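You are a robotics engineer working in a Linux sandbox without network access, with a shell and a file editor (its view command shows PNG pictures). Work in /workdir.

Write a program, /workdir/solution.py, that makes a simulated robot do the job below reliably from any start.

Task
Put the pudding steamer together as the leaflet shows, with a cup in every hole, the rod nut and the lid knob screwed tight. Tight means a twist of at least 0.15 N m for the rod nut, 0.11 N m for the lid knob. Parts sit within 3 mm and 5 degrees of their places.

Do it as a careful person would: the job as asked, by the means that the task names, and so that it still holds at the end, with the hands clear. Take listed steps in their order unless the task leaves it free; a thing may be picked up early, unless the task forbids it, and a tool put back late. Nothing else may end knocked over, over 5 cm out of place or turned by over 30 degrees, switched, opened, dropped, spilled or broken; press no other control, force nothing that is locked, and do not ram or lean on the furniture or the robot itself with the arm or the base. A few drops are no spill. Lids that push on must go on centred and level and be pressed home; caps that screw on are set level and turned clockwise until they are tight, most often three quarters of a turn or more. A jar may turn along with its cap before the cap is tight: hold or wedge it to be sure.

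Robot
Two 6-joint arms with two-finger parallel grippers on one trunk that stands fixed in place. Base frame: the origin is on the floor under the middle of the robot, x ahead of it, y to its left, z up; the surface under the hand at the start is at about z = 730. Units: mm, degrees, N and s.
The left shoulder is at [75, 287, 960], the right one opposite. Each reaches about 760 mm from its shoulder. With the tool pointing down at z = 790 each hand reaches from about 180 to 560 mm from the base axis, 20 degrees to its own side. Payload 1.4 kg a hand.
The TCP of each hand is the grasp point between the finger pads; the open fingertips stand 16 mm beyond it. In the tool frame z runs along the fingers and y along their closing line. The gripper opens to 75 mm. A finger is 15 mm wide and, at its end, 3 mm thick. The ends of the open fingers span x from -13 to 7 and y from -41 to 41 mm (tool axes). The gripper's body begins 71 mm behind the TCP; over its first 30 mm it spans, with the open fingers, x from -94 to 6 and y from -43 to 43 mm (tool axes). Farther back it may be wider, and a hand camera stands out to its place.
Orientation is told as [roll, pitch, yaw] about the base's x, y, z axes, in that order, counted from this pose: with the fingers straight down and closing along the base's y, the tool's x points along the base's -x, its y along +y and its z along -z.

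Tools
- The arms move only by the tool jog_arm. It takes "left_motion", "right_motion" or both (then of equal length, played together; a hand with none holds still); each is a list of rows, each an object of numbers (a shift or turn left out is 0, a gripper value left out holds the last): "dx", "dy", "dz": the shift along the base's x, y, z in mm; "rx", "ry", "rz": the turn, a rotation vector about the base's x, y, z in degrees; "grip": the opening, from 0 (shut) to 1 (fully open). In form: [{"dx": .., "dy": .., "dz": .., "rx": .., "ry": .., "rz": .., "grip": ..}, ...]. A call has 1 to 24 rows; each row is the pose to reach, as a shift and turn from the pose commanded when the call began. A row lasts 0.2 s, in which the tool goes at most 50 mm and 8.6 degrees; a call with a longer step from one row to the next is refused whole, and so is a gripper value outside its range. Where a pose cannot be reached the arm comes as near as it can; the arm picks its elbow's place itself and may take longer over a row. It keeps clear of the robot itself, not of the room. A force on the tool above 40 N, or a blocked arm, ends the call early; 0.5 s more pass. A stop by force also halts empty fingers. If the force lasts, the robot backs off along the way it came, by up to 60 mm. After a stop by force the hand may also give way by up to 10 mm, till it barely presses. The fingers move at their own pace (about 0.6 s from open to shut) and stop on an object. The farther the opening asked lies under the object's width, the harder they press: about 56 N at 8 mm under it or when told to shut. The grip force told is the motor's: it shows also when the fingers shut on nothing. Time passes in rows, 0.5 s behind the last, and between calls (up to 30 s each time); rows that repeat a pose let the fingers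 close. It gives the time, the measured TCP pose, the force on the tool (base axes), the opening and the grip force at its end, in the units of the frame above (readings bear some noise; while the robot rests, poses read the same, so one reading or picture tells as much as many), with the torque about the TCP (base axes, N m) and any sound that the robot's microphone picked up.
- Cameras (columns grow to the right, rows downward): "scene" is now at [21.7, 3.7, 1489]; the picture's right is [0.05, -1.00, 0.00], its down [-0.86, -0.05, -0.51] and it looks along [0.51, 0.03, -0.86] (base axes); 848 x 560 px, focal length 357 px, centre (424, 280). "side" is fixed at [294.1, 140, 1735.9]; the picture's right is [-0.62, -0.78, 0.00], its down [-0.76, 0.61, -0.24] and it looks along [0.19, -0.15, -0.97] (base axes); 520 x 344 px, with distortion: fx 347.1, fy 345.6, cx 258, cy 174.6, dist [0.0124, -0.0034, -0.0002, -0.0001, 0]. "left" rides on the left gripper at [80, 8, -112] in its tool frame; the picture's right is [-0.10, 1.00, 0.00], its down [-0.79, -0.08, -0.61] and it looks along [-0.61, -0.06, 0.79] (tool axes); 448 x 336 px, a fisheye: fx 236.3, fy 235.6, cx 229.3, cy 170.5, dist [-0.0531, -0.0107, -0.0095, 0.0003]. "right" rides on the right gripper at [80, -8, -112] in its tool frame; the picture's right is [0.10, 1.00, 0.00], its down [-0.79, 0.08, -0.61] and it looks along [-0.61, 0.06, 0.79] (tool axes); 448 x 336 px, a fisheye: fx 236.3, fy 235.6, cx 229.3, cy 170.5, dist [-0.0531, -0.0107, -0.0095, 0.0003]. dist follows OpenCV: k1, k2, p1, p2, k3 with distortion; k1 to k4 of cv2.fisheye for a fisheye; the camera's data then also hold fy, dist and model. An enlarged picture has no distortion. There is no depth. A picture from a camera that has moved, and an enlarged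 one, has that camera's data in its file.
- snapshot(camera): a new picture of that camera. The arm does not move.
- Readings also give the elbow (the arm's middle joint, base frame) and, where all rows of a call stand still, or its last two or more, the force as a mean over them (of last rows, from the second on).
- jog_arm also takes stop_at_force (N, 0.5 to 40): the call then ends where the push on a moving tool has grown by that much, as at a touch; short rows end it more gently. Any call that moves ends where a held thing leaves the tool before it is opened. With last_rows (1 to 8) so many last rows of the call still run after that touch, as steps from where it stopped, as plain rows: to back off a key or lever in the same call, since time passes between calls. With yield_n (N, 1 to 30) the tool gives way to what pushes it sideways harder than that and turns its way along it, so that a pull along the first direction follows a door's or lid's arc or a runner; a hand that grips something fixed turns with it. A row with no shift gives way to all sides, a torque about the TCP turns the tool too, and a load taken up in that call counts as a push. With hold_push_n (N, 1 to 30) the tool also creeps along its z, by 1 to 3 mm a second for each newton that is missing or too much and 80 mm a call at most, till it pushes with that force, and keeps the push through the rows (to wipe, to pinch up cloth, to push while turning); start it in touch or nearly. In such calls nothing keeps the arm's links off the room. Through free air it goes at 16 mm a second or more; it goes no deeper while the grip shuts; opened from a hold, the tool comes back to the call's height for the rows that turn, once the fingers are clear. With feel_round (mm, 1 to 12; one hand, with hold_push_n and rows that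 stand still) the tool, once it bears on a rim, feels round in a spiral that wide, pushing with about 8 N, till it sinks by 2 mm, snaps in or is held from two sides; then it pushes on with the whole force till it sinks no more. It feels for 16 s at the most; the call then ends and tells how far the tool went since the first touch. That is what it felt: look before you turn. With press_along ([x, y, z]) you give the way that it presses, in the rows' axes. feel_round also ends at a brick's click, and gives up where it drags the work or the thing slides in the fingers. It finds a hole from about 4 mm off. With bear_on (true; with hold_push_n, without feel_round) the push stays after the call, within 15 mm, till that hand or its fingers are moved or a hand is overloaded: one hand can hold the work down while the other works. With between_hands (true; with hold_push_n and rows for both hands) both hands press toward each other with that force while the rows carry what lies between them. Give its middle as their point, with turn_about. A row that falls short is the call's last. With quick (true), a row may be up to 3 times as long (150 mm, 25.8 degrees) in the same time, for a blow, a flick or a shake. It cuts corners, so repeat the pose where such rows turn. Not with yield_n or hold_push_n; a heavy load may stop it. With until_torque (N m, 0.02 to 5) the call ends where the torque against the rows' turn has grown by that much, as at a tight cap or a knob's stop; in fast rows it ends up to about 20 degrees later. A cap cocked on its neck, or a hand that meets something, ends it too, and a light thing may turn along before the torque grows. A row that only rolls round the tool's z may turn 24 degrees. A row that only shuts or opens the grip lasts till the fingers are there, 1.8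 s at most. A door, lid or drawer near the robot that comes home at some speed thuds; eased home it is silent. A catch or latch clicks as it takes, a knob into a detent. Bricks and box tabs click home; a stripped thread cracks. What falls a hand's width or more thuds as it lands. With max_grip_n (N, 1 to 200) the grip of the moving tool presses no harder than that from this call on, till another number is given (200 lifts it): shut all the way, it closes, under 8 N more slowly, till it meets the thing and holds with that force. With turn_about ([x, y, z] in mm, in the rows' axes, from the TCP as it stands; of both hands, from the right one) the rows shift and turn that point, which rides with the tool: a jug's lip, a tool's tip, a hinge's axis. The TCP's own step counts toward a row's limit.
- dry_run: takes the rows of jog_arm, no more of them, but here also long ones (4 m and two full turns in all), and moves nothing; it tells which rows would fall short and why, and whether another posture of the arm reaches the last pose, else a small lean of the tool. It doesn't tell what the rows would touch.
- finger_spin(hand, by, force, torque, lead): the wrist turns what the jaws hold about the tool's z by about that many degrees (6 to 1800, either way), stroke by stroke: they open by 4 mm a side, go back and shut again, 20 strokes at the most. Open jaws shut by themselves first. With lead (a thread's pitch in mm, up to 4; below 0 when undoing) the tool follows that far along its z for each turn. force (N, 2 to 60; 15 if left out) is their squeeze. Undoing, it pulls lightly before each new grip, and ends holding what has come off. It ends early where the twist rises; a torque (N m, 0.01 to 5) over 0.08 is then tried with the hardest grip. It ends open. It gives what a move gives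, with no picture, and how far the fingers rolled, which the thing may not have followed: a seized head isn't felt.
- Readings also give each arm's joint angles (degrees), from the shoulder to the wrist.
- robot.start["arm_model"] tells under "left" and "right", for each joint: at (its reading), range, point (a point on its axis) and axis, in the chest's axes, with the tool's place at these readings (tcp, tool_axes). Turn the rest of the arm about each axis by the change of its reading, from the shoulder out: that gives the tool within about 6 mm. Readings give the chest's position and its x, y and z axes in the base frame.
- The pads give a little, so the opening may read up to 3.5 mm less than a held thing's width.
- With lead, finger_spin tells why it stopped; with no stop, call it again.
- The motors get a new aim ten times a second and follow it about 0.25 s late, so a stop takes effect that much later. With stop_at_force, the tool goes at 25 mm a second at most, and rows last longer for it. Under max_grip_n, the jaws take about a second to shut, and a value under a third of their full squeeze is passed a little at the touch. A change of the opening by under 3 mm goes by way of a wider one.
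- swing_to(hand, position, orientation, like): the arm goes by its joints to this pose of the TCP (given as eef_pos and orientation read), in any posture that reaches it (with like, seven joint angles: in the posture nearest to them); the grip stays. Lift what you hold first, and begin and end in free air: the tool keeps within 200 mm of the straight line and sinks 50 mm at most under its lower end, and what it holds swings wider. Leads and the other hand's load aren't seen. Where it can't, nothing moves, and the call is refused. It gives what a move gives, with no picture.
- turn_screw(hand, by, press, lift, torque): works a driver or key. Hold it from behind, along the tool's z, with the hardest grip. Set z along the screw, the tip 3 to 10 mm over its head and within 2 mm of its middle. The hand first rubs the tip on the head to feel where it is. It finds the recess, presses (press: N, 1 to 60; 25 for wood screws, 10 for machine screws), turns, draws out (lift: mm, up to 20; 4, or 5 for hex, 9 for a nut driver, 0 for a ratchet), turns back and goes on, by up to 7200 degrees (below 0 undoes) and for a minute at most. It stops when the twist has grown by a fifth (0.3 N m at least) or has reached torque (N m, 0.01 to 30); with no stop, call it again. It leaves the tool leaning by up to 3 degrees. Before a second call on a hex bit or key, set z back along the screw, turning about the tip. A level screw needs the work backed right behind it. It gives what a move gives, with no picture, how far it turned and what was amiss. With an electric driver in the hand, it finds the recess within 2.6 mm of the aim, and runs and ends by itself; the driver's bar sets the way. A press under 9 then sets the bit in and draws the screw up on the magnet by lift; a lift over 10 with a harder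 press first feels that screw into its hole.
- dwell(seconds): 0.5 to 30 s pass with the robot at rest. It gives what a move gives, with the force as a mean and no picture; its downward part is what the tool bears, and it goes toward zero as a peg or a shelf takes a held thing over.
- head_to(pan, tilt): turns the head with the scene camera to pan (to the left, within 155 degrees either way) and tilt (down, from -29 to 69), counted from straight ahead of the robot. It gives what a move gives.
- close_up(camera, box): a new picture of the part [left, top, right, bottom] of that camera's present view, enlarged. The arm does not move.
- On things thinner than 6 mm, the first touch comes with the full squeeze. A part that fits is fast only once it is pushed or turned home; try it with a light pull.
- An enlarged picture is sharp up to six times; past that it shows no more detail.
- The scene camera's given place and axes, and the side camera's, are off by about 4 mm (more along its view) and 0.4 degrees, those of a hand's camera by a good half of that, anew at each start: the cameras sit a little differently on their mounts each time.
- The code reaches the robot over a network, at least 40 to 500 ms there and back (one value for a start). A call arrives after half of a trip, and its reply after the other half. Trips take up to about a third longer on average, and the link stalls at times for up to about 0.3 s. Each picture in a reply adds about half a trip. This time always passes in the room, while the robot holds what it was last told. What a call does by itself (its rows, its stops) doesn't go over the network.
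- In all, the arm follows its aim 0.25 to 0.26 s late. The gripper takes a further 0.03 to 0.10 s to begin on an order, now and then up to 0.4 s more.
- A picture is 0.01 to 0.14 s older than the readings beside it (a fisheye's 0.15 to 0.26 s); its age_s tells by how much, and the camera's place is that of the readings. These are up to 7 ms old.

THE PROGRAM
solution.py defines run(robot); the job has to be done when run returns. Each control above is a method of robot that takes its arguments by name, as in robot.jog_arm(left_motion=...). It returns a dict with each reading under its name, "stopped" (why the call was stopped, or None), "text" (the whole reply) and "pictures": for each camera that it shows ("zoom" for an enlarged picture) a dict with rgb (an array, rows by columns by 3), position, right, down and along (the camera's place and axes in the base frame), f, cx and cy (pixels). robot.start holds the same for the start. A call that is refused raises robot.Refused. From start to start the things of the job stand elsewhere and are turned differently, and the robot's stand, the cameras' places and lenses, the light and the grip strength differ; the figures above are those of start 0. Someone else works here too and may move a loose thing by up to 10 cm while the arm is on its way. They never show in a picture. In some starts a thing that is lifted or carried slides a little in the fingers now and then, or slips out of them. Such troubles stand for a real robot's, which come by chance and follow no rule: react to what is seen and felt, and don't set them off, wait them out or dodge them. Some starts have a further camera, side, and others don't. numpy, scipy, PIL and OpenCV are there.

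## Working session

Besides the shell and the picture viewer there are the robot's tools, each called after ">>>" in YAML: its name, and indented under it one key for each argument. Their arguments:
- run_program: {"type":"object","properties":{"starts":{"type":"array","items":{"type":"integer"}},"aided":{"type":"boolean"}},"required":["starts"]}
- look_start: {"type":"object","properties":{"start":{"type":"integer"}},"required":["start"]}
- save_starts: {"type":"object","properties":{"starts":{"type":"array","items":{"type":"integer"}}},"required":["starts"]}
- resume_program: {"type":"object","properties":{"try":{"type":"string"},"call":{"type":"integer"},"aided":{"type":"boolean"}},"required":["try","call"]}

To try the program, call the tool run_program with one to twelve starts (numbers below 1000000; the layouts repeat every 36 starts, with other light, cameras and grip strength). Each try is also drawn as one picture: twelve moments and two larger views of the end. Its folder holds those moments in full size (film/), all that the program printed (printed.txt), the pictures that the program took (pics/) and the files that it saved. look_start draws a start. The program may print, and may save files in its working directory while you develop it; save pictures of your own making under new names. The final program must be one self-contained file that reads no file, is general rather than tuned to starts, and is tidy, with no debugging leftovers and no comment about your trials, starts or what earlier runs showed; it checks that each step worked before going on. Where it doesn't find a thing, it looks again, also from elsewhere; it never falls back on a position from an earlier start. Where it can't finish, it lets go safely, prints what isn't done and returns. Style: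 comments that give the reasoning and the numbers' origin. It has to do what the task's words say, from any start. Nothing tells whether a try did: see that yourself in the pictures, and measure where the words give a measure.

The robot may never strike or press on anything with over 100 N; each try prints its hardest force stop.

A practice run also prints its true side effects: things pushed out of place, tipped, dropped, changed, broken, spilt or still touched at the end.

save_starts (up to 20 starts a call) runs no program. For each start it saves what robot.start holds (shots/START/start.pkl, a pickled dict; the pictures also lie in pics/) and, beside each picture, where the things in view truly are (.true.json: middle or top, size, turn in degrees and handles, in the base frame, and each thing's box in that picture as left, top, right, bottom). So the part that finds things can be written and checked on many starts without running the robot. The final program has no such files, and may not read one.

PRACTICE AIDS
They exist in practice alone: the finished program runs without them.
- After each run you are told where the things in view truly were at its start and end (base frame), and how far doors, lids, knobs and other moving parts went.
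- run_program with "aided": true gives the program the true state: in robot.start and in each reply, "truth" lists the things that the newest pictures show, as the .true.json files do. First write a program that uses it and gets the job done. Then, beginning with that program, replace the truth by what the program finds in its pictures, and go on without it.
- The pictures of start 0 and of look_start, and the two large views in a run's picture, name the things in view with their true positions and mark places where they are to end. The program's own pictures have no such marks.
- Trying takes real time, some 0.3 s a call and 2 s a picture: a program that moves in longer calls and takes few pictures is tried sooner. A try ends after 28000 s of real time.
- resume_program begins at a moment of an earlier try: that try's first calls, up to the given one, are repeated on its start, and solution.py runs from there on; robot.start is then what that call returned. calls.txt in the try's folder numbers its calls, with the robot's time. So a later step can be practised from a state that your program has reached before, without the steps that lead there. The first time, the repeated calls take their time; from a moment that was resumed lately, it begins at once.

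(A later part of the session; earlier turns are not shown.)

```bash
cd /workdir; cat src/s4_arm.py src/s5_survey.py
```

```text
# ======================================================================================
# The arms. Their readings are off by up to 10 mm and 6 degrees, so each arm learns its own
# errors from its camera, and all poses below are true ones unless they are called "read".
# ======================================================================================

# Joint ranges and link lengths are those of robot.start["arm_model"]; its third joint never moves.
JOINT_RANGE = np.array([[-148, 173], [-88, 118], [2, 175], [-88, 88], [2, 178], [-118, 118]], float)
UPPER_ARM, FOREARM, WRIST, HAND = 264.0, np.array([245.0, 0, 60]), 74.0, np.array([44.0, 0, 166.35])
FULL_OPENING = 75.0
FRICTION_LAG = np.array([0.12, 0.33, 0.25, 0.3, 0.28, 0.2])  # by how much each joint trails its command, as measured
STIFFNESS = np.array([1.4, 1.4, 1.4, 0.2, 0.2, 0.2])  # N m a degree, from the torque readings against that lag

# What an arm's errors are made of, each with its usual size and its spread. The load is the hand's own
# weight: it bends the joints, and lays the two last ones against one side of their play.
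ERROR_GROUPS = dict(zero=([0, 0, 1, 0, 0, 0], [1.5, 1.5, 1.8, 2.2, 1.5, 2.2]), bend=([0, -0.2, 0.7, 1, 3], [0.3, 0.5, 1, 1, 3]),
                    play=([0, 0], [0.2, 0.2]), frame=([2, 0, 0, 0, -0.8, 0], [7, 7, 4, 0.4, 0.4, 0.5]),
                    tool=([0] * 6, [1.2, 1.2, 1.2, 0.3, 0.3, 0.3]), local=([0] * 6, [0.9, 0.9, 0.7, 0.2, 0.2, 0.2]))
USUAL_ERRORS, ERROR_SPREAD = (np.concatenate(column).astype(float) for column in zip(*ERROR_GROUPS.values()))
LOCAL = slice(-6, None)  # what no joint error explains holds only near the posture in which it was seen


class Link:
    """The robot, with its newest readings."""

    def __init__(self, robot):
        self.robot, self.readings = robot, robot.start

    def call(self, control, **arguments):
        try:
            reply = getattr(self.robot, control)(**arguments)
        except self.robot.Refused as refusal:
            raise Trouble(f"{control} was refused: {refusal}") from None
        if "left_eef_pos" in reply:
            self.readings = reply
        return reply

    def snapshot(self, camera):
        return self.call("snapshot", camera=camera)["pictures"][camera]

    def close_up(self, camera, box):
        return self.call("close_up", camera=camera, box=[int(edge) for edge in box])["pictures"]["zoom"]


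class Arm:
    def __init__(self, link, name):
        self.link, self.name, self.side = link, name, 1 if name == "left" else -1
        self.shoulder = np.array(link.readings["chest position"]) + [60, 300 * self.side, 0]
        self.aim = self.read()  # the pose last commanded, from which a call's rows are counted
        self.target, self.way = self.joints(), np.zeros(6)  # the posture it was meant to give; how each joint last turned
        self.errors, self.doubt = USUAL_ERRORS.copy(), np.diag(ERROR_SPREAD ** 2)
        self.seen_at = self.joints()
        self.mount = inverse(self.aim) @ Picture(link.readings["pictures"][name]).pose  # the camera, in the tool's axes
        self.held = None  # the part in the fingers, with its pose in the tool's axes
        self.calibrated = False

    # ---- readings ----

    def reading(self, what):
        return self.link.readings[f"{self.name}_{what}"]

    def read(self):
        roll, pitch, yaw = self.reading("orientation")
        return pose(rz(yaw) @ ry(pitch) @ rx(roll) @ DOWN, self.reading("eef_pos"))

    def joints(self):
        joints = self.inverse_kinematics(self.read())
        return np.delete(self.reading("joint angles"), 2) if joints is None else joints

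    def opening(self):
        return self.reading("width")

    def pose(self):
        return self.true_pose(self.joints())

    # ---- kinematics ----

    def chain(self, joints):
        """The tool's pose, and for joints 2 to 6 a point on the axis and the axis."""
        swivel = rz(-self.side * joints[0])
        forward = swivel @ ry(joints[1:4].sum() - 180)
        second = self.shoulder + 20 * swivel[:, 0]
        elbow = second + swivel @ ry(joints[1]) @ (UPPER_ARM * UP)
        fourth = elbow + swivel @ ry(joints[1] + joints[2] - 90) @ FOREARM
        wrist = fourth - WRIST * forward[:, 2]
        axes = forward @ rx(self.side * (joints[4] - 90)) @ rz(self.side * joints[5]) @ DOWN
        return (pose(axes, wrist + axes @ HAND), np.array([second, elbow, fourth, wrist, wrist]),
                np.array([swivel[:, 1]] * 3 + [self.side * forward[:, 0], -self.side * axes[:, 2]]))

    def inverse_kinematics(self, read):
        wrist = read[:3, 3] - read[:3, :3] @ HAND - self.shoulder
        swivel = heading(wrist)
        rest = rz(-swivel) @ read[:3, :3] @ DOWN
        pitch = np.arctan2(rest[0, 2], rest[2, 2])
        out, up = length(wrist[:2]) - 20 + WRIST * np.sin(pitch), wrist[2] + WRIST * np.cos(pitch)
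        forearm = length(FOREARM)
        cosine = (out ** 2 + up ** 2 - UPPER_ARM ** 2 - forearm ** 2) / (2 * UPPER_ARM * forearm)
        if abs(cosine) >= 1:
            return None
        bend = np.arccos(cosine)
        second = np.degrees(np.arctan2(out, up) - np.arctan2(forearm * np.sin(bend), UPPER_ARM + forearm * cosine))
        third = np.degrees(bend + np.arctan2(FOREARM[2], FOREARM[0]))
        return np.array([-self.side * swivel, second, third, np.degrees(pitch) + 180 - second - third,
                         90 - self.side * np.degrees(np.arcsin(rest[1, 2])), self.side * heading(rest[1, 1::-1])])

    def true_pose(self, joints, errors=None):
        if errors is None:
            errors = self.errors.copy()
            errors[LOCAL] *= self.nearness(joints)
        zero, bend, play, frame, tool, local = np.split(errors, [6, 11, 13, 19, 25])
        read, points, axes = self.chain(joints)
        # The weights (N) of upper arm, forearm, wrist and hand are rough: only the course of the load matters.
        weights, places = np.array([10, 9, 4.5, 10]), np.r_[(points[:3] + points[1:4]) / 2, [carry(read, [-39, 0, -96])]]
        levers = places[None] - points[:, None]
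        borne = weights * (np.arange(4) >= np.array([0, 1, 2, 3, 3])[:, None])
        load = (borne * (levers[..., 0] * axes[:, None, 1] - levers[..., 1] * axes[:, None, 0])).sum(1) / 1000
        bent = joints + zero + np.r_[0, bend * load] + np.r_[0, 0, 0, 0, play * np.tanh(load[3:] / [0.05, 0.01])]
        result = self.chain(bent)[0] @ pose(turn(tool[3:]), tool[:3])
        return nudged(nudged(result, frame, np.array([450, 0, TABLE + 100])), local)

    def nearness(self, joints):
        return np.exp(-(length(joints - self.seen_at) / 35) ** 2)

    def joints_for(self, goal, margin=0.0):
        """The joint readings that put the tool truly at the goal; None if it is out of reach."""
        read = goal
        for _ in range(1 if margin else 3):  # one pass is near enough for telling what is in reach
            joints = self.inverse_kinematics(read)
            if joints is None:
                return None
            read = goal @ inverse(self.true_pose(joints)) @ read
        joints = self.inverse_kinematics(read)
        if joints is None or (abs(joints - JOINT_RANGE.mean(1)) > np.ptp(JOINT_RANGE, axis=1) / 2 - margin).any():
            return None
        # The elbow is straight at 14 degrees; near there the hand can hardly be steered.
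        return joints if joints[2] > 20 + 3 * margin else None

    def reaches(self, *goals, margin=4.0):
        return all(self.joints_for(goal, margin) is not None for goal in goals)

    # ---- learning the errors ----

    def expect(self):
        """The tool's pose now, its covariance, and how it depends on the errors."""
        joints = self.joints()
        fade = np.ones(len(self.errors))
        fade[LOCAL] = 0.9 * self.nearness(joints)
        self.errors = self.errors * fade
        self.doubt = self.doubt * np.outer(fade, fade) + np.diag((1 - fade ** 2) * ERROR_SPREAD ** 2)
        self.seen_at = joints
        now = self.true_pose(joints, self.errors)
        slopes = np.array([step_between(now, self.true_pose(joints, self.errors + 0.05 * change)) / 0.05
                           for change in np.eye(len(self.errors))]).T
        return now, slopes @ self.doubt @ slopes.T, slopes

    def learn(self, slopes, before, step, after):
        """Take in that the tool was seen a step from where it was expected, and its covariance shrank."""
        gain = self.doubt @ slopes.T @ np.linalg.inv(before)
        self.errors = self.errors + gain @ step
        self.doubt = self.doubt - gain @ (before - after) @ gain.T

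    # ---- moving ----

    def give(self, joints):
        """The degrees by which each joint gives way when the tool presses down with 1 N."""
        tool, points, axes = self.chain(joints)
        return np.r_[0, -np.cross(axes, tool[:3, 3] - points)[:, 2]] / 1000 / STIFFNESS

    def send(self, aims, grip=None, **options):
        """Command these read poses, one a row, or more rows where a step is longer than a row may be."""
        poses = []
        for start, end in zip([self.aim] + aims, aims):
            step = step_between(start, end)
            count = 1 + int(max(length(step[:3]) / 48, length(step[3:]) / 8.4))
            poses += [nudged(start, step * (k + 1) / count) for k in range(count)]
        for first in range(0, len(poses), 24):
            rows = [dict(zip(("dx", "dy", "dz", "rx", "ry", "rz"), step_between(self.aim, aim).tolist()))
                    for aim in poses[first:first + 24]]
            if grip is not None:
                rows[min(1, len(rows) - 1)]["grip"] = float(np.clip(grip / FULL_OPENING, 0, 1))
            reply = self.link.call("jog_arm", **{f"{self.name}_motion": rows}, **options)
            self.aim = poses[first + len(rows) - 1]
            why = reply["stopped"] or reply.get(f"{self.name} hand out of reach, approached as far as the arm can")
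            if why:
                self.aim, self.target, self.way = self.read(), self.joints(), np.zeros(6)
                raise Trouble(f"the {self.name} arm stopped: {why}")

    def follow(self, postures, pace=35.0, grip=None, press=0.0, **options):
        """Go by the joints through these postures, at up to pace mm and 7.5 degrees a row, pressing down with so many N.
        Each joint is commanded ahead by its friction lag."""
        aims = []
        for end in postures:
            step = step_between(self.chain(self.target)[0], self.chain(end)[0])
            count = 1 + int(max(length(step[:3]) / pace, length(step[3:]) / 7.5, abs(end - self.target).max() / 7.5))
            self.way = np.clip(self.way + (end - self.target) / FRICTION_LAG, -1, 1)
            for joints in np.linspace(self.target, end, count + 1)[1:]:
                aims.append(self.chain(joints + self.way * FRICTION_LAG + press * self.give(joints))[0])
            self.target = end
        self.send(aims + aims[-1:], grip, **options)  # the last pose twice, to be at rest for a picture

    def postures(self, goals):
        postures = [self.joints_for(goal) for goal in goals]
        if any(joints is None for joints in postures):
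            raise Trouble(f"the {self.name} arm cannot reach {np.round(goals[-1][:3, 3])}")
        return postures

    @staticmethod
    def straight(start, goal):
        step = step_between(start, goal)
        count = 1 + int(max(length(step[:3]) / 15, length(step[3:]) / 7))
        return [nudged(start, step * (k + 1) / count) for k in range(count)]

    def slide(self, goal, pace=15.0, **options):
        """Go to the goal along a straight line."""
        self.follow(self.postures(self.straight(self.true_pose(self.target), goal)), pace, **options)

    def miss(self):
        """The step from where the tool was sent to where it is."""
        return step_between(self.chain(self.target)[0], self.read())

    def trim(self, share=1.0):
        """In free air, take the miss as a fault of the command: the weight of a load, or a call that was cut short."""
        self.aim = nudged(self.aim, share * self.miss())

    def sink(self, goal, pace):
        """Go down to the goal. Friction leaves the hand up to 8 mm short in some postures; a touch would show as a force."""
        self.slide(goal, pace)
        if self.miss()[2] > 2.5 and self.reading("force")[2] < 4:
            self.trim(0.9)
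            self.slide(goal, pace)

    def land(self, goal, tolerance=1.5, tries=4, point=(0, 0, 0), rise=8.0):
        """Bring a point of the tool to rest at its goal in free air. Returns by how far it missed, sideways.
        Each try arrives from above, as the joints only get over their sticking with a run-up."""
        end, above = self.postures([goal, shifted(goal, rise * UP)])
        run_up = np.where(above - end < -0.1, -1, 1) * np.maximum(abs(above - end), 2.5 * FRICTION_LAG)
        for attempt in range(tries):
            self.follow([end + run_up, end + run_up, end + run_up / 2, end], 7.0)
            gap = carry(self.pose(), point) - carry(goal, point)
            if length(gap) > (12 if attempt else 30):
                raise Trouble(f"the {self.name} hand is held up {length(gap):.0f} mm from its goal")
            if length(gap[:2]) < tolerance and abs(gap[2]) < 1 + tolerance:
                break
            self.trim(1.0 if length(gap) > 2.5 else 0.6)
        return length(gap[:2])

    def grip(self, opening, force=200.0):
        """Open or shut the fingers, in a row of their own, which lasts till they are there. Before that, the
        command gives up its lead and its push, or the jolt would let the joints creep on."""
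        self.send([self.chain(self.target)[0]] * 3, opening, max_grip_n=force)
# ======================================================================================
# Finding the parts with the head's camera. Colour tells where something lies, and the
# edges tell what it is and how it lies.
# ======================================================================================

TILE = np.array([212, 140])  # a part of the head's picture that comes back enlarged four times


def warmth(picture):
    """The logarithm of red over blue. Its differences do not depend on light or colour cast."""
    logs = np.log(cv2.GaussianBlur(picture.rgb.astype(np.float32), (0, 0), 1.0) + 3)
    return logs[..., 0] - logs[..., 2]


def level_grid(frame, near, far, half_width, spacing):
    """Points on a level rectangle that runs along a frame's x."""
    x, y = np.meshgrid(np.arange(near, far, spacing), np.arange(-half_width, half_width, spacing), indexing="ij")
    return carry(frame, np.dstack([x, y, 0 * x]))


def seen_at(picture, camera, image, points):
    """What an image of the picture's size shows at these points."""
    return sample(image, picture.project(carry(inverse(camera.pose), points)))


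def find_board(picture, camera):
    """The board is the one large blue thing on the table."""
    grid = level_grid(pose(place=(TABLE + BOARD_THICKNESS) * UP), 100, 1000, 700, 4.0)
    view = seen_at(picture, camera, warmth(picture), grid)
    blue = np.float32(view < np.percentile(view, 3) + 0.25)
    size = np.int32(BOARD_HALF[::-1] / 2)
    filled = 2 * cv2.boxFilter(blue, -1, tuple(size), normalize=False) - cv2.boxFilter(blue, -1, tuple(size + 16), normalize=False)
    board = Body(pose(place=grid[np.unravel_index(filled.argmax(), filled.shape)]), "board")
    fit = Fit([picture], camera, [board], [Freedom([board], [12, 12, 0, 0, 0, 3])]).search().refine()
    if fit.support(board) < 0.4:
        raise Trouble("the board is not in sight")
    board.pose = fit.pose_of(board)
    return board


def mosaic(link, wide, camera, points):
    """One enlarged picture that holds all these points, put together from close-ups of the head's picture."""
    pixels = wide.project(carry(inverse(camera.pose), points))
    size = np.array([wide.width, wide.height])
    count = np.minimum(np.ceil(np.ptp(pixels, axis=0) / TILE), size // TILE).astype(int)
    corner = np.clip((pixels.min(0) + pixels.max(0) - count * TILE) / 2, 0, size - count * TILE).astype(int)
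    tiles = []
    for row, column in np.ndindex(*count[::-1]):
        left, top = corner + TILE * [column, row]
        tile = link.close_up("scene", [left, top, left + TILE[0], top + TILE[1]])
        exposure = wide.rgb[top:top + TILE[1], left:left + TILE[0]].mean((0, 1)) / np.mean(tile["rgb"], (0, 1))
        tiles.append(dict(tile, rgb=tile["rgb"] * exposure))  # each close-up has an exposure of its own
    rgb = np.vstack([np.hstack([tile["rgb"] for tile in tiles[k:k + count[0]]]) for k in range(0, len(tiles), count[0])])
    return Picture(dict(tiles[0], rgb=rgb * 130 / rgb.mean()))  # as bright as the edges' thresholds expect


STOCK = {"pan": 1, "lid": 1, "footed tier": 1, "flat tier": 1, "cup": 6, "knob": 1, "tube": 1, "nut": 1}
LARGE = ("pan", "lid", "footed tier", "flat tier")
# The height of the face that shows as a patch of colour; steel walls only mirror what they stand on.
FACES = {"pan": 40, "lid": 62, "footed tier": 26, "flat tier": 2, "cup": 28, "knob": 22, "tube": 38, "nut": 14}
PERIODS = {"pan": 180, "footed tier": 120, "flat tier": 120}  # after this turn they look the same again
# How a small part may lean: first as it lies on its side, then as it does on the board's edge.
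LEANS = {"cup": (69, 180, 22, 45, 95), "knob": (70, 180, 90, 40), "tube": (90, 70), "nut": (90, 180, 50)}


def overlap(part, other):
    """Whether two parts that lie loose would be in each other."""
    smaller, larger = sorted((part, other), key=lambda body: body.shape.radius)
    near = length(part.middle() - other.middle()) < 0.7 * (part.shape.radius + other.shape.radius)
    return near or level_distance(smaller.middle(), larger.middle()) < larger.shape.radius or larger.distance(smaller.skin()) < -6


class Survey:
    """The search for parts in one picture. Screens are other things that hide some of the table."""

    def __init__(self, scene, picture, camera, known, screens=()):
        self.scene, self.picture, self.camera, self.known, self.screens = scene, picture, camera, list(known), list(screens)
        self.eye = camera.pose[:3, 3]
        self.grid = level_grid(scene.board.pose, -BOARD_HALF[0] - 85, BOARD_HALF[0] + 130, BOARD_HALF[1] + 110, 2.0)
        self.in_sight = picture.inside(picture.project(carry(inverse(camera.pose), self.grid)))
        for screen in screens:
            back = inverse(screen.pose)
            self.in_sight[self.in_sight] = ~screen.shape.hides(carry(back, self.grid[self.in_sight]), carry(back, self.eye))
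        warm = warmth(picture)
        warm -= np.median(seen_at(picture, camera, warm, self.grid)[self.in_sight & (scene.ground(self.grid) > TABLE)])
        # Against the board, grey things measure 0.17 to 0.6, the wood 0.86 and brass over 1.3. The opening
        # takes away the grey seam in which the board's blue and the wood's brown mix.
        grey = cv2.morphologyEx(np.float32((warm > 0.17) & (warm < 0.62)), cv2.MORPH_OPEN, np.ones((3, 3)))
        self.grey, self.brass = (seen_at(picture, camera, cv2.blur(mask, (3, 3)), self.grid) * self.in_sight
                                 for mask in (grey, np.float32(warm > 1.3)))
        for part in known:
            self.explain(part)

    def cover(self, part):
        """The cells of the grid that a part hides."""
        points = part.skin()
        points = self.eye + (points - self.eye) * (self.grid[0, 0, 2] - self.eye[2]) / (points[:, 2:] - self.eye[2])
        cells = (points - self.grid[0, 0]) @ self.scene.board.pose[:3, 1::-1] / 2
        mask = cv2.fillConvexPoly(np.zeros_like(self.grey), cv2.convexHull(np.int32(np.round(cells))), 1)
        return cv2.dilate(mask, np.ones((3, 3)))

    def explain(self, part):
        rest = 1 - self.cover(part)
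        self.grey, self.brass = self.grey * rest, self.brass * rest

    def clutter(self):
        """Points of the table beside the board that other things stand on: all that has not the hue of the wood in front of it."""
        logs = np.log(seen_at(self.picture, self.camera, cv2.blur(np.float32(self.picture.rgb), (5, 5)), self.grid) + 3)
        hue = logs - logs.mean(2, keepdims=True)
        other = np.float32(np.linalg.norm(hue - np.median(hue[10:30], axis=(0, 1)), axis=2) > 0.15)
        other *= abs(carry(inverse(self.scene.board.pose), self.grid)[..., 1]) > BOARD_HALF[1] + 12
        for part in self.known:
            other *= 1 - self.cover(part)
        return self.grid[::3, ::3][cv2.morphologyEx(other, cv2.MORPH_OPEN, np.ones((7, 7)))[::3, ::3] > 0]

    def patches(self, mask, radii):
        """The middles of round patches with these radii, the clearest first."""
        merit = np.zeros_like(mask)
        for radius in radii:
            reach = np.hypot(*np.mgrid[-radius - 6:radius + 7, -radius - 6:radius + 7]) * 2
            disc, halo = np.float32(reach < radius), np.float32((reach > 1.25 * radius + 2) & (reach < 1.25 * radius + 12))
            merit = np.maximum(merit, np.sqrt(radius) * cv2.filter2D(mask, -1, disc / disc.sum() - 1.2 * halo / halo.sum()))
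        for _ in range(14):
            cell = np.unravel_index(merit.argmax(), merit.shape)
            if merit[cell] < 0.6:
                return
            near = np.linalg.norm(self.grid - self.grid[cell], axis=2) < 1.2 * max(radii)
            merit[near] = 0
            yield self.grid[cell], near

    def settle(self, part):
        """Slide a part along the line of sight till it rests on what is under it."""
        sight = unit(part.middle() - self.eye)
        shifts = np.arange(-40, 60, 1.0)[:, None] * sight / -sight[2]
        skin = part.skin()
        points = skin[skin[:, 2] < skin[:, 2].min() + 14] + shifts[:, None]
        gaps = (points[..., 2] - self.scene.ground(points, -2.5)).min(1)
        first = np.argmax(gaps < 0.5)
        part.pose = shifted(part.pose, shifts[first] + max(gaps[first], -0.5) * sight / -sight[2])
        return part

    def guesses(self, name, point, lean):
        """A part with this lean, turned every way, its patch of colour on the line of sight through the point."""
        period = 360 if lean % 180 else PERIODS.get(name, 1)
        for way in range(0, period, 5 if name in LARGE else 15):
            axes, middle = rz(way) @ ry(lean), SHAPES[name].height / 2
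            face = middle * axes[:, 2] + (FACES[name] - middle) * abs(axes[2, 2]) * UP
            yield self.settle(Body(pose(axes, point - face), name))

    def fit(self, part, doubt, picture=None):
        near = [other for other in self.known if length(other.place() - part.place()) < 200]
        return Fit([picture or self.picture], self.camera, [part], [Freedom([part], doubt, part.middle())], near + self.screens + [self.scene.board])

    def adjust(self, part, picture=None):
        """Bring a part that is placed within a few mm onto its edges. Returns the share of them that it meets."""
        straddles = np.ptp(self.scene.ground(part.skin())) > 0
        upright = abs(part.pose[2, 2]) > 0.999 and not (straddles and part.name == "footed tier")
        lean = 0 if upright else 7
        for search in (True, False):
            fit = self.fit(part, [2.5, 2.5, 0, lean, lean, 6 if part.name in PERIODS else lean], picture)
            fit = (fit.search() if search else fit).refine()
            part.pose = fit.pose_of(part)
            self.settle(part)
        part.doubt = np.array([1, 1, 0.3 + lean / 7, 0.2 + lean / 2, 0.2 + lean / 2, 1 + lean / 2])
        return fit.support(part) * min(1, fit.count(part) / 50)  # a few points in sight prove nothing

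    def oddness(self, part):
        """How much speaks against a part's lying this way: parts mostly stand, and lean only on the board's edge."""
        odd = 0.25 * any(length(part.middle() - place) < 20 for name, place in self.scene.ruled_out if name == part.name)
        odd += 0.12 * (abs(carry(inverse(self.scene.board.pose), part.middle())[1]) > BOARD_HALF[1] + 45)  # among other things
        if part.pose[2, 2] > 0.9999:
            return odd + 0.2 * (part.place()[2] - self.scene.ground(part.place()) > 4)
        if part.name in LARGE:
            return odd + 0.06
        if min(abs(lean_of(part.pose) - lean) for lean in LEANS[part.name][:2]) < 8:
            return odd + 0.06
        base = 2 * part.shape.outline[1, 0]  # with one side of this on the board, it leans the least
        propped = np.ptp(self.scene.ground(part.skin())) > 0 and lean_of(part.pose) > np.degrees(np.arcsin(BOARD_THICKNESS / base)) - 4
        return odd + (0.06 if propped else 0.3)

    def ranked(self, name, point, lean, reach):
        """Guesses near a point by how well they meet the coarse edges, each at its two best places."""
        steps = np.array(list(itertools.product(np.arange(-reach, reach + 1, 3.0 if name in LARGE else 1.5), repeat=2)))
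        found = []
        for part in self.guesses(name, point, lean):
            fit = self.fit(part, [1, 1, 0, 0, 0, 0])
            fit.draw()
            scores = fit.score(steps, 3 if name in LARGE else 2, 0.3) * min(1, fit.count(part) / 40)
            for _ in range(2):
                best = scores.argmax()
                found.append((scores[best], Body(shifted(part.pose, [*steps[best], 0]), name)))
                scores[np.linalg.norm(steps - steps[best], axis=1) < 3.5] = 0
        return sorted(found, key=lambda entry: -entry[0])

    def recognise(self, names, point, patch):
        """The part that best explains a patch of colour, and how well. Only a fit to the fine edges
        can tell the parts and their leans apart."""
        found = []
        for name in names:
            for lean in (0, *LEANS.get(name, ())):
                for _, part in self.ranked(name, point, lean, 24 if name in LARGE else 12)[:3]:
                    support = self.adjust(part)
                    left_over = (patch * (1 - self.cover(part))).sum() / (patch.sum() + 10)
                    found.append((support - left_over - self.oddness(part), part))
        return max(found, key=lambda entry: entry[0])

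    def candidates(self, names, colour, radii, wanted):
        """What patches of colour may be; then, by edges alone, upright parts that are still wanted."""
        for point, near in self.patches(getattr(self, colour), radii):
            missing, patch = [name for name in names if name in wanted], getattr(self, colour) * near
            if missing and patch.sum() > 5:
                yield self.recognise(missing, point, patch)
        for name in names:
            if name in wanted and name not in PERIODS:
                found = [self.ranked(name, point, 0, 24)[0] for point in self.grid[12::24, 12::24][self.in_sight[12::24, 12::24]]]
                for _, part in sorted(found, key=lambda entry: -entry[0])[:12]:
                    yield self.adjust(part) - self.oddness(part) - 0.05, part

    def confirm(self, part):
        """Whether a part still lies where it did."""
        seen = Body(part.pose, part.name)
        if self.adjust(seen) - self.oddness(seen) < 0.6:
            return False
        self.accept(seen, [part.name], [])
        return True

    def search(self, wanted, enlarge=None):
        """Look for these parts, the large ones first, as they may hide the others. Returns those found.
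        In an enlarged picture a part meets 60 to 95 % of its edges, and other things rarely half of them.
        A plain picture cannot tell them apart, so enlarge then has to give an enlarged one of each candidate."""
        found, wanted = [], list(wanted)
        for group in ((LARGE, "grey", (70,)), (("nut",), "brass", (11,)), (("cup", "knob", "tube"), "grey", (8, 15, 24))):
            doubtful = []
            for merit, part in self.candidates(*group, wanted):
                if enlarge and merit > 0.45:
                    merit = self.adjust(part, enlarge(part)) - self.oddness(part) - 0.1 if self.fits_in(part, wanted) else 0
                if merit > 0.65:
                    self.accept(part, wanted, found)
                elif merit > 0.45:
                    doubtful.append((merit, part))
            for _, part in sorted(doubtful, key=lambda entry: -entry[0]):
                self.accept(part, wanted, found)
        return found

    def fits_in(self, part, wanted):
        return part.name in wanted and not any(overlap(part, other) for other in self.known)

    def accept(self, part, wanted, found):
        if self.fits_in(part, wanted):
            wanted.remove(part.name)
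            found.append(part)
            self.known.append(part)
            self.explain(part)
```

```bash
cd /workdir; cat src/s6_scene.py src/s9_job.py
```

```text
# ======================================================================================
# What is known of the table: where each part lies, and which seats have been filled.
# ======================================================================================

# The leaflet's steps in order: a part, the part that carries it, and where its underside rests on that one.
# A cup hangs in its hole by its shoulder, which is 19.8 mm above its bottom.
LEAFLET = ([("footed tier", "pan", (0, 0, 2.4))] + [("cup", "footed tier", (*hole, 25.7 - 19.8)) for hole in HOLES]
           + [("tube", "footed tier", (0, 0, 25.7)), ("flat tier", "footed tier", (0, 0, 65.7))]
           + [("cup", "flat tier", (*hole, 2.2 - 19.8)) for hole in HOLES]
           + [("nut", "footed tier", (0, 0, 81.7)), ("lid", "pan", (0, 0, 34)), ("knob", "lid", (0, 0, 87.6))])

# Where a part is pinched (the height on its axis, its width there) and with how many N. The fingertips stay
# 1 to 2 mm above the plate under the flat tier's hub, the dome under the lid's stud, and the plate round a
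# cup in its hole. Gates are the narrow places on its way down: their height over the seat, and the play there.
Handling = namedtuple("Handling", "height width squeeze gates")
HANDLING = {"footed tier": Handling(76, 8, 200, [(45, 4), (8, 1.5)]), "cup": Handling(31, 50, 15, [(20, 2)]),
            "tube": Handling(27, 16, 20, [(67.7, 0.8)]), "flat tier": Handling(12, 16, 200, [(27.7, 0.8)]),
            "nut": Handling(12, 24.5, 25, [(11.7, 0.6)]), "lid": Handling(96.5, 6, 200, [(68, 3), (11.3, 1)]),
            "knob": Handling(18, 32, 25, [(10.4, 0.6)])}

# A threaded part's pitch, the push that keeps it on the thread, and the twist asked for. Whatever carries it turns
# along in the pan once it is tight, so the hand pins that down: each N of firm push holds about 0.01 N m.
Thread = namedtuple("Thread", "pitch push firm_push twist")
THREADS = {"nut": Thread(1.25, 4, 23, 0.15), "knob": Thread(1.0, 3, 17, 0.11)}


def yaw_of(part):
    return heading(part.pose[:3, 0])


class Seat:
    """The place of one part in the steamer."""

    def __init__(self, scene, name, base, point):
        self.scene, self.name, self.base, self.point = scene, name, base, point
        self.part, self.done = None, False  # a threaded part is in its seat before that step is done

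    def place(self):
        return carry(self.scene.one(self.base).pose, self.point)

    def target(self):
        """Where to aim. The flat tier turns at a touch, so a cup aimed a little beside its hole brings it back
        into line with the tier below: 1.5 degrees ahead of that, as the nut will drag it by so much."""
        base, angle = self.scene.one(self.base), 0
        if self.base == "flat tier":
            angle = np.clip(wrap(yaw_of(self.scene.one("footed tier")) + 1.5 - yaw_of(base), 120), -3, 3)
        return carry(base.pose @ pose(rz(angle)), self.point)

    def yaws(self):
        """The turns that the part may have, if any matter: the leaflet shows the tiers' holes over each other."""
        return yaw_of(self.scene.one(self.base)) + np.array([0, 120, 240]) if self.name == "flat tier" else None

    def fill(self, part):
        """Note a part as fitted if it sits level here; a threaded one need only be on its thread."""
        handling, threaded = HANDLING[self.name], self.name in THREADS
        off = part.place(handling.height) - self.place() - handling.height * UP
        if length(off[:2]) > 4.5 or off[2] > (handling.gates[0][0] - 1 if threaded else 3) or lean_of(part.pose) > 4:
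            return False
        # The pan leaves the footed tier and the lid some play; everything else is centred by what carries it.
        part.pose = pose(rz(yaw_of(part)), self.place() + off * [self.base == "pan", self.base == "pan", threaded])
        part.doubt, self.part, self.done = KNOWN, part, not threaded
        return True

    def vacate(self):
        self.part, self.done = None, False


class Scene:
    def __init__(self, link):
        self.link, self.camera, self.board = link, None, None
        self.parts = []  # all that are at rest; a part in the fingers is not among them
        self.clutter = None  # where other things stand beside the board
        self.seats = [Seat(self, *step) for step in LEAFLET]
        self.ruled_out = []  # names and places of parts that the head seemed to see, and a hand did not
        self.last_held = None  # the name of the part that was picked up last

    def one(self, name):
        for part in self.parts:
            if part.name == name:
                return part
        raise Trouble(f"the {name} has not been found")

    def load_of(self, base):
        """A part with all that has been fitted to it."""
        return [base] + [rider for seat in self.seats if seat.part and seat.base == base.name for rider in self.load_of(seat.part)]

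    def stack(self):
        return [rider for part in self.parts if part.name == "pan" for rider in self.load_of(part)]

    def loose(self):
        stack = self.stack()
        return [part for part in self.parts if part not in stack]

    def play(self, scale=1.0):
        """How the pan and the parts in it may have slid and turned at a touch. What is hidden is taken to have stayed:
        of the tiers, only the upper one shows its turn, and the nut ties the lower one to it."""
        fitted = {part.name for part in self.stack()}
        doubts = {"pan": (1, 1), "lid": (1, 0)} if "lid" in fitted else {"pan": (1, 1), "footed tier": (1.5, 2)}
        if "flat tier" in fitted and "nut" not in fitted:
            doubts.update({"footed tier": (1.5, 0), "flat tier": (0, 2)})
        return [Freedom(self.load_of(self.one(name)), scale * np.array([shift, shift, 0, 0, 0, angle]))
                for name, (shift, angle) in doubts.items() if name in fitted]

    def in_pan(self, part):
        pan = self.one("pan")
        return bool(level_distance(part.middle(), pan.place()) < pan.shape.radius)

    # ---- room ----

    def ground(self, points, margin=1.0):
        """The height of what lies under these points: the board, the table, or nothing in front of it."""
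        local = carry(inverse(self.board.pose), points)
        on_board = (abs(local[..., :2]) < BOARD_HALF + margin).all(-1)
        return np.where(on_board, TABLE + BOARD_THICKNESS, np.where(local[..., 0] < -BOARD_HALF[0] - 85, 0, TABLE))

    def distance(self, points, spare=()):
        """How near points come to anything. The surfaces' heights are known best, and count 2 mm farther."""
        least = (points[:, 2] - self.ground(points)).min() + 2
        # The robot itself, as dry_run tells it: a shelf up to x = 160 and z = 855, the trunk, and a post for each arm.
        x, y, z = points.T
        least = min(least, np.maximum(x - 160, z - 855).min(), x.min() - 115, np.hypot(x - 60, abs(y) - 300).min() - 70)
        return min([least] + [part.distance(points) for part in [self.board] + self.parts if part not in spare])

    def room_beside(self, points):
        """How near points come to the things beside the board. Their height is not seen; a tray's or a pile of cloth's is taken."""
        return np.maximum(self.clutter.query(points[:, :2], distance_upper_bound=20)[0] - 3, points[:, 2] - TABLE - 52).min()

    def highest(self, start, end, reach):
        """The top of the highest thing within reach of the way from start to end."""
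        way = np.linspace(start[:2], end[:2], 20)
        return max([TABLE + 60] + [part.skin()[:, 2].max() for part in self.parts
                                   if np.linalg.norm(way - part.middle()[:2], axis=1).min() < reach + part.shape.radius])

    # ---- looking with the head ----

    def head_picture(self):
        """An enlarged picture of the board and its surroundings. The first one also tells how the camera really leans."""
        wide = Picture(self.link.snapshot("scene"))
        camera = self.camera or Body(wide.pose)
        board = find_board(wide, camera)
        region = [level_grid(shifted(board.pose, height * UP), -260, 200, 380, 20.0).reshape(-1, 3) for height in (-12, 80)]
        picture = mosaic(self.link, wide, camera, np.concatenate(region))
        freedoms = [Freedom([board], [3, 3, 0, 0, 0, 0.5])] + ([] if self.camera else [Freedom([camera], [0, 0, 5, 0.4, 0.4, 0])])
        fit = Fit([picture], camera, [board], freedoms).search().refine()
        board.pose, camera.pose = fit.pose_of(board), fit.pose_of(camera)
        self.board, self.camera = board, camera
        return picture

    def find_turn(self, pictures, camera, doubt):
        """Find how the tiers have turned in the pan: they turn along with the nut once it is tight."""
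        tier = self.one("footed tier")
        load, trials = self.load_of(tier), []
        poses, pivot = [part.pose for part in load], tier.place()
        for angle in range(-110, 10, 5):
            parts = [Body(turned(frame, rz(angle), pivot), part.name) for part, frame in zip(load, poses)]
            fit = Fit(pictures, camera, parts, [Freedom(parts, [doubt, doubt, 0, 0, 0, 2])], [self.one("pan")]).search().refine((3, 2))
            trials.append((sum(fit.support(part) * fit.count(part) for part in parts), angle + 2 * fit.state[-1]))
        for part, frame in zip(load, poses):
            part.pose = turned(frame, rz(max(trials)[1]), pivot)

    def follow_stack(self, picture):
        """Bring the pan and what is in it up to date. Returns the seats in which the part is no longer seen."""
        stack, pan = self.stack(), self.one("pan")
        if Fit([picture], self.camera, stack, self.play(2.5)).search().refine().support(pan) < 0.5:
            for found in Survey(self, picture, self.camera, []).search(["pan"]):
                start, angle = pan.place(), wrap(yaw_of(found) - yaw_of(pan), 180)
                for part in stack:
                    part.pose = shifted(turned(part.pose, rz(angle), start), found.place() - start)
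        if any(part.name == "nut" for part in stack) and not any(part.name == "lid" for part in stack):
            self.find_turn([picture], self.camera, 2.5)
        fit = Fit([picture], self.camera, stack, self.play(2.5), minor=[Freedom([part], part.doubt) for part in stack]).search().refine()
        for part in stack:
            part.pose = fit.pose_of(part, minor=False)
        return [seat for seat in self.seats if seat.part and len(self.load_of(seat.part)) == 1
                and fit.count(seat.part) > 60 and fit.support(seat.part) < 0.3]

    def search_stack(self, picture, name):
        """Look for a part that has come to rest on the steamer: in an empty seat, askew in one, or anywhere on top."""
        stack, pan = self.stack(), self.one("pan")

        def tried(frame, doubt):
            part = Body(frame, name)
            fit = Fit([picture], self.camera, [part], [Freedom([part], doubt, part.middle())], stack).search().refine()
            part.pose, part.doubt = fit.pose_of(part), np.array([1.5, 1.5, 1.5, 2, 2, 2])
            return fit.support(part) * min(1, fit.count(part) / 60), part

        found = [(0, None, None)]
        for seat in self.seats:
            if seat.name == name and not seat.part and any(part.name == seat.base for part in stack):
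                for yaw, rise in itertools.product(range(0, PERIODS.get(name, 1), 15), np.arange(0, HANDLING[name].gates[0][0] + 5, 7)):
                    frame = pose(rz(yaw), seat.place() + rise * UP)
                    merit, part = tried(frame, [1, 1, 3, 0, 0, 5 * (name in PERIODS)])
                    found += [(merit + 0.08, part, seat), (*tried(frame, [4, 4, 3, 8, 8, 5 * (name in PERIODS)]), None)]
        if max(entry[0] for entry in found) < 0.7 and name in LEANS:
            guesses = []
            for point, lean in itertools.product(level_grid(pan.pose, -60, 61, 60.5, 20.0).reshape(-1, 3), (0, *LEANS[name][:2])):
                for way in range(0, 360 if lean % 180 else 1, 30):
                    part = Body(resting(SHAPES[name], rz(way) @ ry(lean), point), name)
                    while min(other.distance(part.skin()) for other in stack) < -1:
                        part.pose = shifted(part.pose, 4 * UP)
                    fit = Fit([picture], self.camera, [part], [Freedom([part], [5, 5, 0, 0, 0, 0])], stack)
                    fit.draw()
                    guesses.append((fit.score(RANDOM.uniform(-2, 2, (80, 2)), 3, 0.3).max() * min(1, fit.count(part) / 60), part.pose))
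            for _, frame in sorted(guesses, key=lambda entry: -entry[0])[:25]:
                merit, part = tried(frame, [6, 6, 3, 12, 12, 12])
                found.append((merit - 0.05, part, None))
        merit, part, seat = max(found, key=lambda entry: entry[0])
        if merit > 0.6 and not any(level_distance(part.middle(), place) < 10 for _, place in self.ruled_out):
            self.parts.append(part)
            if seat:
                seat.fill(part)

    def missing(self, held=()):
        names = [part.name for part in self.parts + list(held)]
        return [name for name, count in STOCK.items() for _ in range(count - names.count(name))]

    def survey(self, held):
        """Find all parts anew but those that are held; the arms must be out of the head's view."""
        picture = self.head_picture()
        doubted = self.follow_stack(picture) if self.stack() else []
        survey = Survey(self, picture, self.camera, self.stack())
        for part in self.loose():
            survey.confirm(part)
        self.parts = list(survey.known)
        for part in survey.search(self.missing(held) + [seat.name for seat in doubted]):
            if part.name not in self.missing(held):  # one too many: it has been knocked out of its seat
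                seat = next(seat for seat in doubted if seat.part and seat.name == part.name)
                self.parts.remove(seat.part)
                seat.vacate()
            self.parts.append(part)
        self.clutter = KDTree(survey.clutter()[:, :2])
        if self.last_held in self.missing(held) and self.stack():
            self.search_stack(picture, self.last_held)
# ======================================================================================
# The job: the leaflet's steps, one after the other, with a fresh look after any trouble.
# ======================================================================================

MOST_TRIES = 12  # moves in a row that get the job no further; a seat takes three at most if all goes well
MOST_PULLS = 4


class Job:
    def __init__(self, robot):
        self.link = Link(robot)
        self.scene = Scene(self.link)
        self.hands = Hands(self.link, self.scene)
        self.pulls, self.sure = 0, False

    def left_to_do(self):
        return [seat for seat in self.scene.seats if not seat.done]

    def clear_hands(self):
        for arm in self.hands.arms:
            self.hands.loosen(arm)
            self.hands.park(arm)

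    def take_stock(self):
        """Find everything anew, and empty the hands."""
        scene, hands = self.scene, self.hands
        self.clear_hands()
        if scene.camera is None:
            self.link.call("head_to", pan=0, tilt=55)
        scene.survey([arm.held for arm in hands.arms if arm.held])
        for arm in hands.arms:
            if arm.held:
                hands.put_aside(arm)
            if not arm.calibrated:
                hands.calibrate(arm)
        hands.look_round()
        self.sure = True

    def step(self, seat):
        """Do the next thing that a seat needs."""
        hands = self.hands
        if seat.part:
            hands.screw(seat)
            return
        if seat.base == "footed tier" and seat.name != "nut":  # the rod is still bare, and can be pinched
            while self.pulls < MOST_PULLS and length(hands.planner.pull()):
                self.pulls += 1
                hands.pull_pan(hands.planner.pull())
            hands.centre_tiers(2 * OFF_CENTRE)
        if seat.name == "lid":  # turning the nut has pushed the tiers about in the pan, and the lid will hide them
            hands.centre_tiers(OFF_CENTRE)
        move, part = hands.planner.choose(seat)
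        hands.pick(part, move)
        if move.goal is None:
            hands.put(move.arm, seat)
        else:
            hands.set_down(move)

    def give_up(self):
        """Put down what is still held, and draw the hands back."""
        for arm in self.hands.arms:
            try:
                self.hands.loosen(arm)
                if arm.held:
                    self.hands.put_aside(arm)
                self.hands.park(arm)
            except Trouble as trouble:
                print(f"The {arm.name} hand is not clear: {trouble}.")
        print("Not done: " + (", ".join(seat.name for seat in self.left_to_do()) or "the last check") + ".")

    def run(self):
        planner, tries, least_left = self.hands.planner, 0, len(LEAFLET)
        while tries < MOST_TRIES:
            try:
                if not self.sure or not self.left_to_do():
                    self.take_stock()
                if not self.left_to_do():
                    print("The steamer is put together.")
                    return
                self.step(self.left_to_do()[0])
            except Trouble as trouble:
                print(f"Setback: {trouble}.")
                self.sure = False
                planner.failures += [planner.attempt] if planner.attempt else []
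            tries, planner.attempt = tries + 1, None
            if len(self.left_to_do()) < least_left:
                tries, least_left, planner.failures = 0, len(self.left_to_do()), []
        self.give_up()


def run(robot):
    Job(robot).run()
```

```bash
cd /workdir; cat src/s7_planner.py
```

```text
# ======================================================================================
# Planning: which arm pinches a part, from which side, and by way of which spot if it
# lies on its side or cannot go straight to its seat.
# ======================================================================================

PINCH = np.array([1.0, 0.0, 9.0])  # the middle of the pads' ends, in the tool's axes; they reach 8 mm deeper

HOVER = 25.0  # from this height over the first gate, the camera sees past the held part
RUN_UP = 12.0  # a travel ends this far above the place where the hand is to land
FIRST_TURN = 90.0  # a threaded part is turned this far before it is first let go

# A way to take a part: its pose in the tool's axes and, on a detour, where it is let go and how it then rests.
Move = namedtuple("Move", "cost arm hold goal rest", defaults=(None, None))


def cheapest(options, *checks):
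    """Options, given with a cost, in the order of their full cost. Each check adds to it, and runs only when it matters."""
    heap = [(cost, index, 0, option) for index, (cost, option) in enumerate(options)]
    heapq.heapify(heap)
    while heap and heap[0][0] < np.inf:
        cost, index, passed, option = heapq.heappop(heap)
        if passed == len(checks):
            yield cost, option
        else:
            heapq.heappush(heap, (cost + checks[passed](option), index, passed + 1, option))


def standing(part):
    return lean_of(part.pose) < 45


def way_off(part):
    """The way along which the fingers come and go: the part's own axis, unless it lies on its side."""
    axis = part.pose[:3, 2]
    return axis * np.sign(axis[2]) if abs(axis[2]) > 0.7 else UP


def pinching(point, axes):
    return pose(axes, point - axes @ PINCH)


def headroom(part, tool):
    """How far the fingers must be drawn back from this pose to clear the part's top by 8 mm."""
    return (part.skin() @ way_off(part)).max() - carry(tool, PINCH) @ way_off(part) + 16


def upright_pitch(hold):
    """The tool's pitch at which a part that is held like this stands upright."""
    return np.degrees(np.arctan2(-hold[0, 2], -hold[2, 2]))


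def wide_opening(name):
    return min(HANDLING[name].width + 16, 66)


def narrow_opening(name):
    return HANDLING[name].width + 8


class Planner:
    def __init__(self, scene, arms):
        self.scene, self.arms = scene, arms
        self.attempt, self.failures = None, []  # the last grip as (arm, part's name, tool's axes), and those that ended in trouble

    def strain(self, arm, tool, opening, rise, way=UP, spare=(), reserve=True):
        """The cost of a pose and of the way down to it: none with 5 mm of room, endless without room or out of reach.
        A plan keeps some of both in reserve, as the part will sit a little differently in the fingers."""
        top = shifted(tool, rise * way)
        if not arm.reaches(tool, top, margin=3 if reserve else 0.5):
            return np.inf
        points = carry(tool, Gripper(opening).points())
        points = np.concatenate([points + height * way for height in (0, 12, 30)])
        room = self.scene.distance(points, spare)
        if room <= (0 if reserve else -3):
            return np.inf
        stretched = not arm.reaches(shifted(top, 10 * unit(top[:3, 3] - arm.shoulder)), margin=5)
        return 2 * max(0, 5 - room) + 3 * np.clip(5 - self.scene.room_beside(points), 0, 5) + 4 * stretched

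    def distrust(self, arm, name, axes):
        """The cost of a grip's being like those that ended in trouble, so that the next try goes another way."""
        return sum(1 + 3 * np.exp(-(length(turn_of(axes @ failed.T)) / 25) ** 2)
                   for *which, failed in self.failures if which == [arm, name])

    @staticmethod
    def awkwardness(arm, point, yaw, pitch):
        """An arm is surest near its shoulder, with its hand pointing away from it and a little forward."""
        return abs(pitch - 12) / 8 + abs(wrap(yaw - heading(point - arm.shoulder))) / 30 + level_distance(point, arm.shoulder) / 200

    def grips(self, part, *checks):
        """The ways to pinch a part, the easiest first, as (cost, (arm, hold))."""
        lean, way, height = lean_of(part.pose), way_off(part), HANDLING[part.name].height
        lying = 45 <= lean <= 135
        if lean >= 45:  # on its side or on its head, a part is pinched farther from its top
            height = min(height, part.shape.height - (4.5 if lying else 10))
        options = []
        for arm, pitch, lift in itertools.product(self.arms, range(-35, 56, 5), (0, 3)):
            if lying:
                yaws = heading(part.pose[:3, 2]) + np.array([0, 180])
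            else:
                yaws = heading(part.place() - arm.shoulder) + np.arange(-105, 106, 15)
            for yaw in yaws:
                tool = pinching(part.place(height) + lift * way, swing(UP, way) @ tool_axes(yaw, pitch))
                cost = self.awkwardness(arm, part.place(), yaw, pitch) + lift + self.distrust(arm, part.name, tool[:3, :3])
                options.append((cost, (arm, inverse(tool) @ part.pose)))

        def strain(option):
            tool = part.pose @ inverse(option[1])
            return self.strain(option[0], tool, wide_opening(part.name), max(35, headroom(part, tool) + RUN_UP), way, [part])

        return cheapest(options, strain, *checks)

    def delivery(self, arm, hold, seat, spare=(), reserve=True):
        """The cost of bringing a part that is held like this to its seat, and the turn it should have there."""
        place, sweep = seat.place(), FIRST_TURN * (seat.name in THREADS)
        ahead = heading(place - arm.shoulder) - heading(inverse(hold)[:3, 1]) + 90 + sweep / 2  # the tool then points outward
        yaws = ahead + np.arange(-90, 91, 15) if seat.yaws() is None else seat.yaws()

        def strain(yaw):
            first, last = (pose(rz(angle), place) @ inverse(hold) for angle in (yaw, yaw - sweep))
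            if not arm.reaches(last, margin=3 if reserve else 0.5):
                return np.inf
            return self.strain(arm, first, narrow_opening(seat.name), HANDLING[seat.name].gates[0][0] + HOVER + RUN_UP, UP, spare, reserve)

        return next(cheapest([(abs(wrap(yaw - ahead)) / 30, yaw) for yaw in yaws], strain), (np.inf, None))

    def direct(self, part, seat):
        """The best move straight to the seat, or None."""
        known = {}

        def delivery(option):
            arm, hold = option
            key = (arm, *np.round(hold[:3, 2:] if seat.yaws() is None else hold, 2).ravel())  # a round part's turn is all one
            if key not in known:
                known[key] = self.delivery(arm, hold, seat, [part])[0] + level_distance(seat.place(), arm.shoulder) / 200
            return known[key]

        return next((Move(cost, *option) for cost, option in self.grips(part, delivery)), None) if standing(part) else None

    def spots(self, arm, name, spare):
        """Free places on the board for a part, well apart, each with a cost: they should be roomy and handy for the arm."""
        radius, others = SHAPES[name].radius, [self.scene.board] + [part for part in self.scene.parts if part not in spare]
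        margin = min(radius + 25, 70)
        options, found = [], []
        for point in level_grid(self.scene.board.pose, margin - BOARD_HALF[0], BOARD_HALF[0] - margin, BOARD_HALF[1] - margin, 20.0).reshape(-1, 3):
            rim = point + [radius * toward(angle) + height * UP for angle in range(0, 360, 30) for height in (5, 24)]
            room = min(part.distance(np.r_[rim, [point + 5 * UP]]) for part in others)
            if room > 12:
                options.append((abs(level_distance(point, arm.shoulder) - 400) / 50 + max(0, 45 - room) / 10, point))
        for cost, point in cheapest(options):
            if all(level_distance(point, other) > 50 for _, other in found):
                found.append((cost, point))
        return found[:12]

    def set_downs(self, arm, name, hold, spots, lying, spare=()):
        """Ways to put a held part down, upright or on its side, the easiest first.
        Let go at up to half its tipping angle, a small part rocks upright."""
        shape = SHAPES[name]
        upright = upright_pitch(hold)
        tipping = np.degrees(np.arctan2(shape.outline[1, 0], 0.55 * shape.height))
        leans = [] if lying else [(0, 0)]
        if name in LEANS:
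            leans += [(LEANS[name][0], 0), (95, 3)] if lying else [(tipping / 4, 1), (tipping / 2, 2)]
        options = []
        for (lean, extra), (cost, spot), aside in itertools.product(leans, spots, range(-90, 91, 30)):
            yaw, pitch = heading(spot - arm.shoulder) + aside, upright - np.sign(upright) * lean
            if -40 < pitch < 56:
                final = upright - np.sign(upright) * LEANS[name][0] if lying else upright
                goal, rest = (resting(shape, tool_axes(yaw, angle) @ hold[:3, :3], spot) for angle in (pitch, final))
                options.append((cost + extra + self.awkwardness(arm, spot, yaw, pitch), (goal, rest)))

        def strain(option):
            return self.strain(arm, option[0] @ inverse(hold), wide_opening(name), 45, spare=spare)

        return (Move(cost, arm, hold, *option) for cost, option in cheapest(options, strain))

    def detour(self, part, seat, steps=1):
        """The first of so many moves that end with the part upright on a spot from which it can go to its seat, or None."""
        spots = {arm: self.spots(arm, part.name, [part]) for arm in self.arms}

        def moves(cost, arm, hold):
            return (move._replace(cost=cost + move.cost) for move in self.set_downs(arm, part.name, hold, spots[arm], steps > 1, [part]))

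        start, tried = part.pose, set()
        try:
            for move in heapq.merge(*(moves(cost, *option) for cost, option in self.grips(part)), key=lambda move: move.cost):
                key = tuple(np.round(move.rest[:3, 2:], 1).ravel())
                if key not in tried:
                    tried.add(key)
                    part.pose = move.rest
                    onward = self.detour(part, seat, steps - 1) if steps > 1 else self.direct(part, seat)
                    part.pose = start
                    if onward:
                        return move._replace(cost=move.cost + onward.cost)
                    if len(tried) > 8:
                        break
        finally:
            part.pose = start
        return None

    def choose(self, seat):
        """The part to take next for a seat, and how. One that has got into the pan is in the way, and goes first."""
        parts = [part for part in self.scene.loose() if part.name == seat.name]
        if not parts:
            raise Trouble(f"a {seat.name} has not been found")
        parts = [part for part in parts if self.scene.in_pan(part)] or parts
        moves = [(move, part) for part in parts for move in [self.direct(part, seat)] if move]
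        for steps, part in itertools.product((1, 2), sorted(parts, key=lambda part: lean_of(part.pose))):
            if any(move.cost < 20 * steps for move, _ in moves):  # each set-down on a detour adds about this much
                break
            moves += [(move, part) for move in [self.detour(part, seat, steps)] if move]
        if not moves:
            self.scene.ruled_out += [(part.name, part.middle()) for part in parts]  # perhaps it is a mirage
            raise Trouble(f"no arm can bring the {seat.name} to its seat")
        return min(moves, key=lambda entry: entry[0].cost)

    def strokes(self, part):
        """The arm, the pitch and the half of the sweep for turning a threaded part."""
        point = part.place(HANDLING[part.name].height)

        def strain(option):
            arm, pitch, half = option
            tools = [pinching(point, tool_axes(heading(point - arm.shoulder) + aside, pitch)) for aside in np.linspace(-half, half, 5)]
            return self.distrust(arm, part.name, tools[-1][:3, :3]) + max(
                self.strain(arm, tool, wide_opening(part.name), 42, spare=[part]) for tool in tools)

        options = [((70 - half) / 8 + abs(pitch - 12) / 8 + level_distance(point, arm.shoulder) / 200, (arm, pitch, half))
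                   for arm, pitch, half in itertools.product(self.arms, range(0, 51, 5), range(70, 20, -10))]
        for _, option in cheapest(options, strain):
            return option
        raise Trouble(f"no arm can turn the {part.name}")

    def pull(self):
        """How far to slide the pan, clear of the other parts, so that it is handy for both arms. Beyond
        540 mm from its shoulder a hand has to lean so far forward that it hardly gets over the pan's rim."""
        pan, board = self.scene.one("pan"), self.scene.board
        body = np.r_[pan.skin(), carry(pan.pose, pan.shape.edges[:, PLACE])]

        def cost(shift):
            near, far = sorted(level_distance(pan.place() + shift, arm.shoulder) for arm in self.arms)
            return max(0, near - 510) + 0.3 * max(0, far - 560) + 0.1 * length(shift) + 15 * (length(shift) > 0)

        def blocked(shift):
            points = np.concatenate([body + share * shift for share in np.linspace(0, 1, 1 + int(length(shift) / 8))[1:]] or [body])
            on_board = (abs(carry(inverse(board.pose), pan.place() + shift)[:2]) < BOARD_HALF - 60).all()
            clear = all(part.distance(points) > min(12, part.distance(body) - 1) for part in [board] + self.scene.loose())
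            return 0 if length(shift) == 0 or (on_board and clear) else np.inf

        shifts = [np.array([x, y, 0.0]) for x in range(-240, 1, 10) for y in range(-150, 151, 10)]
        return next(cheapest([(cost(shift), shift) for shift in shifts], blocked))[1]
```

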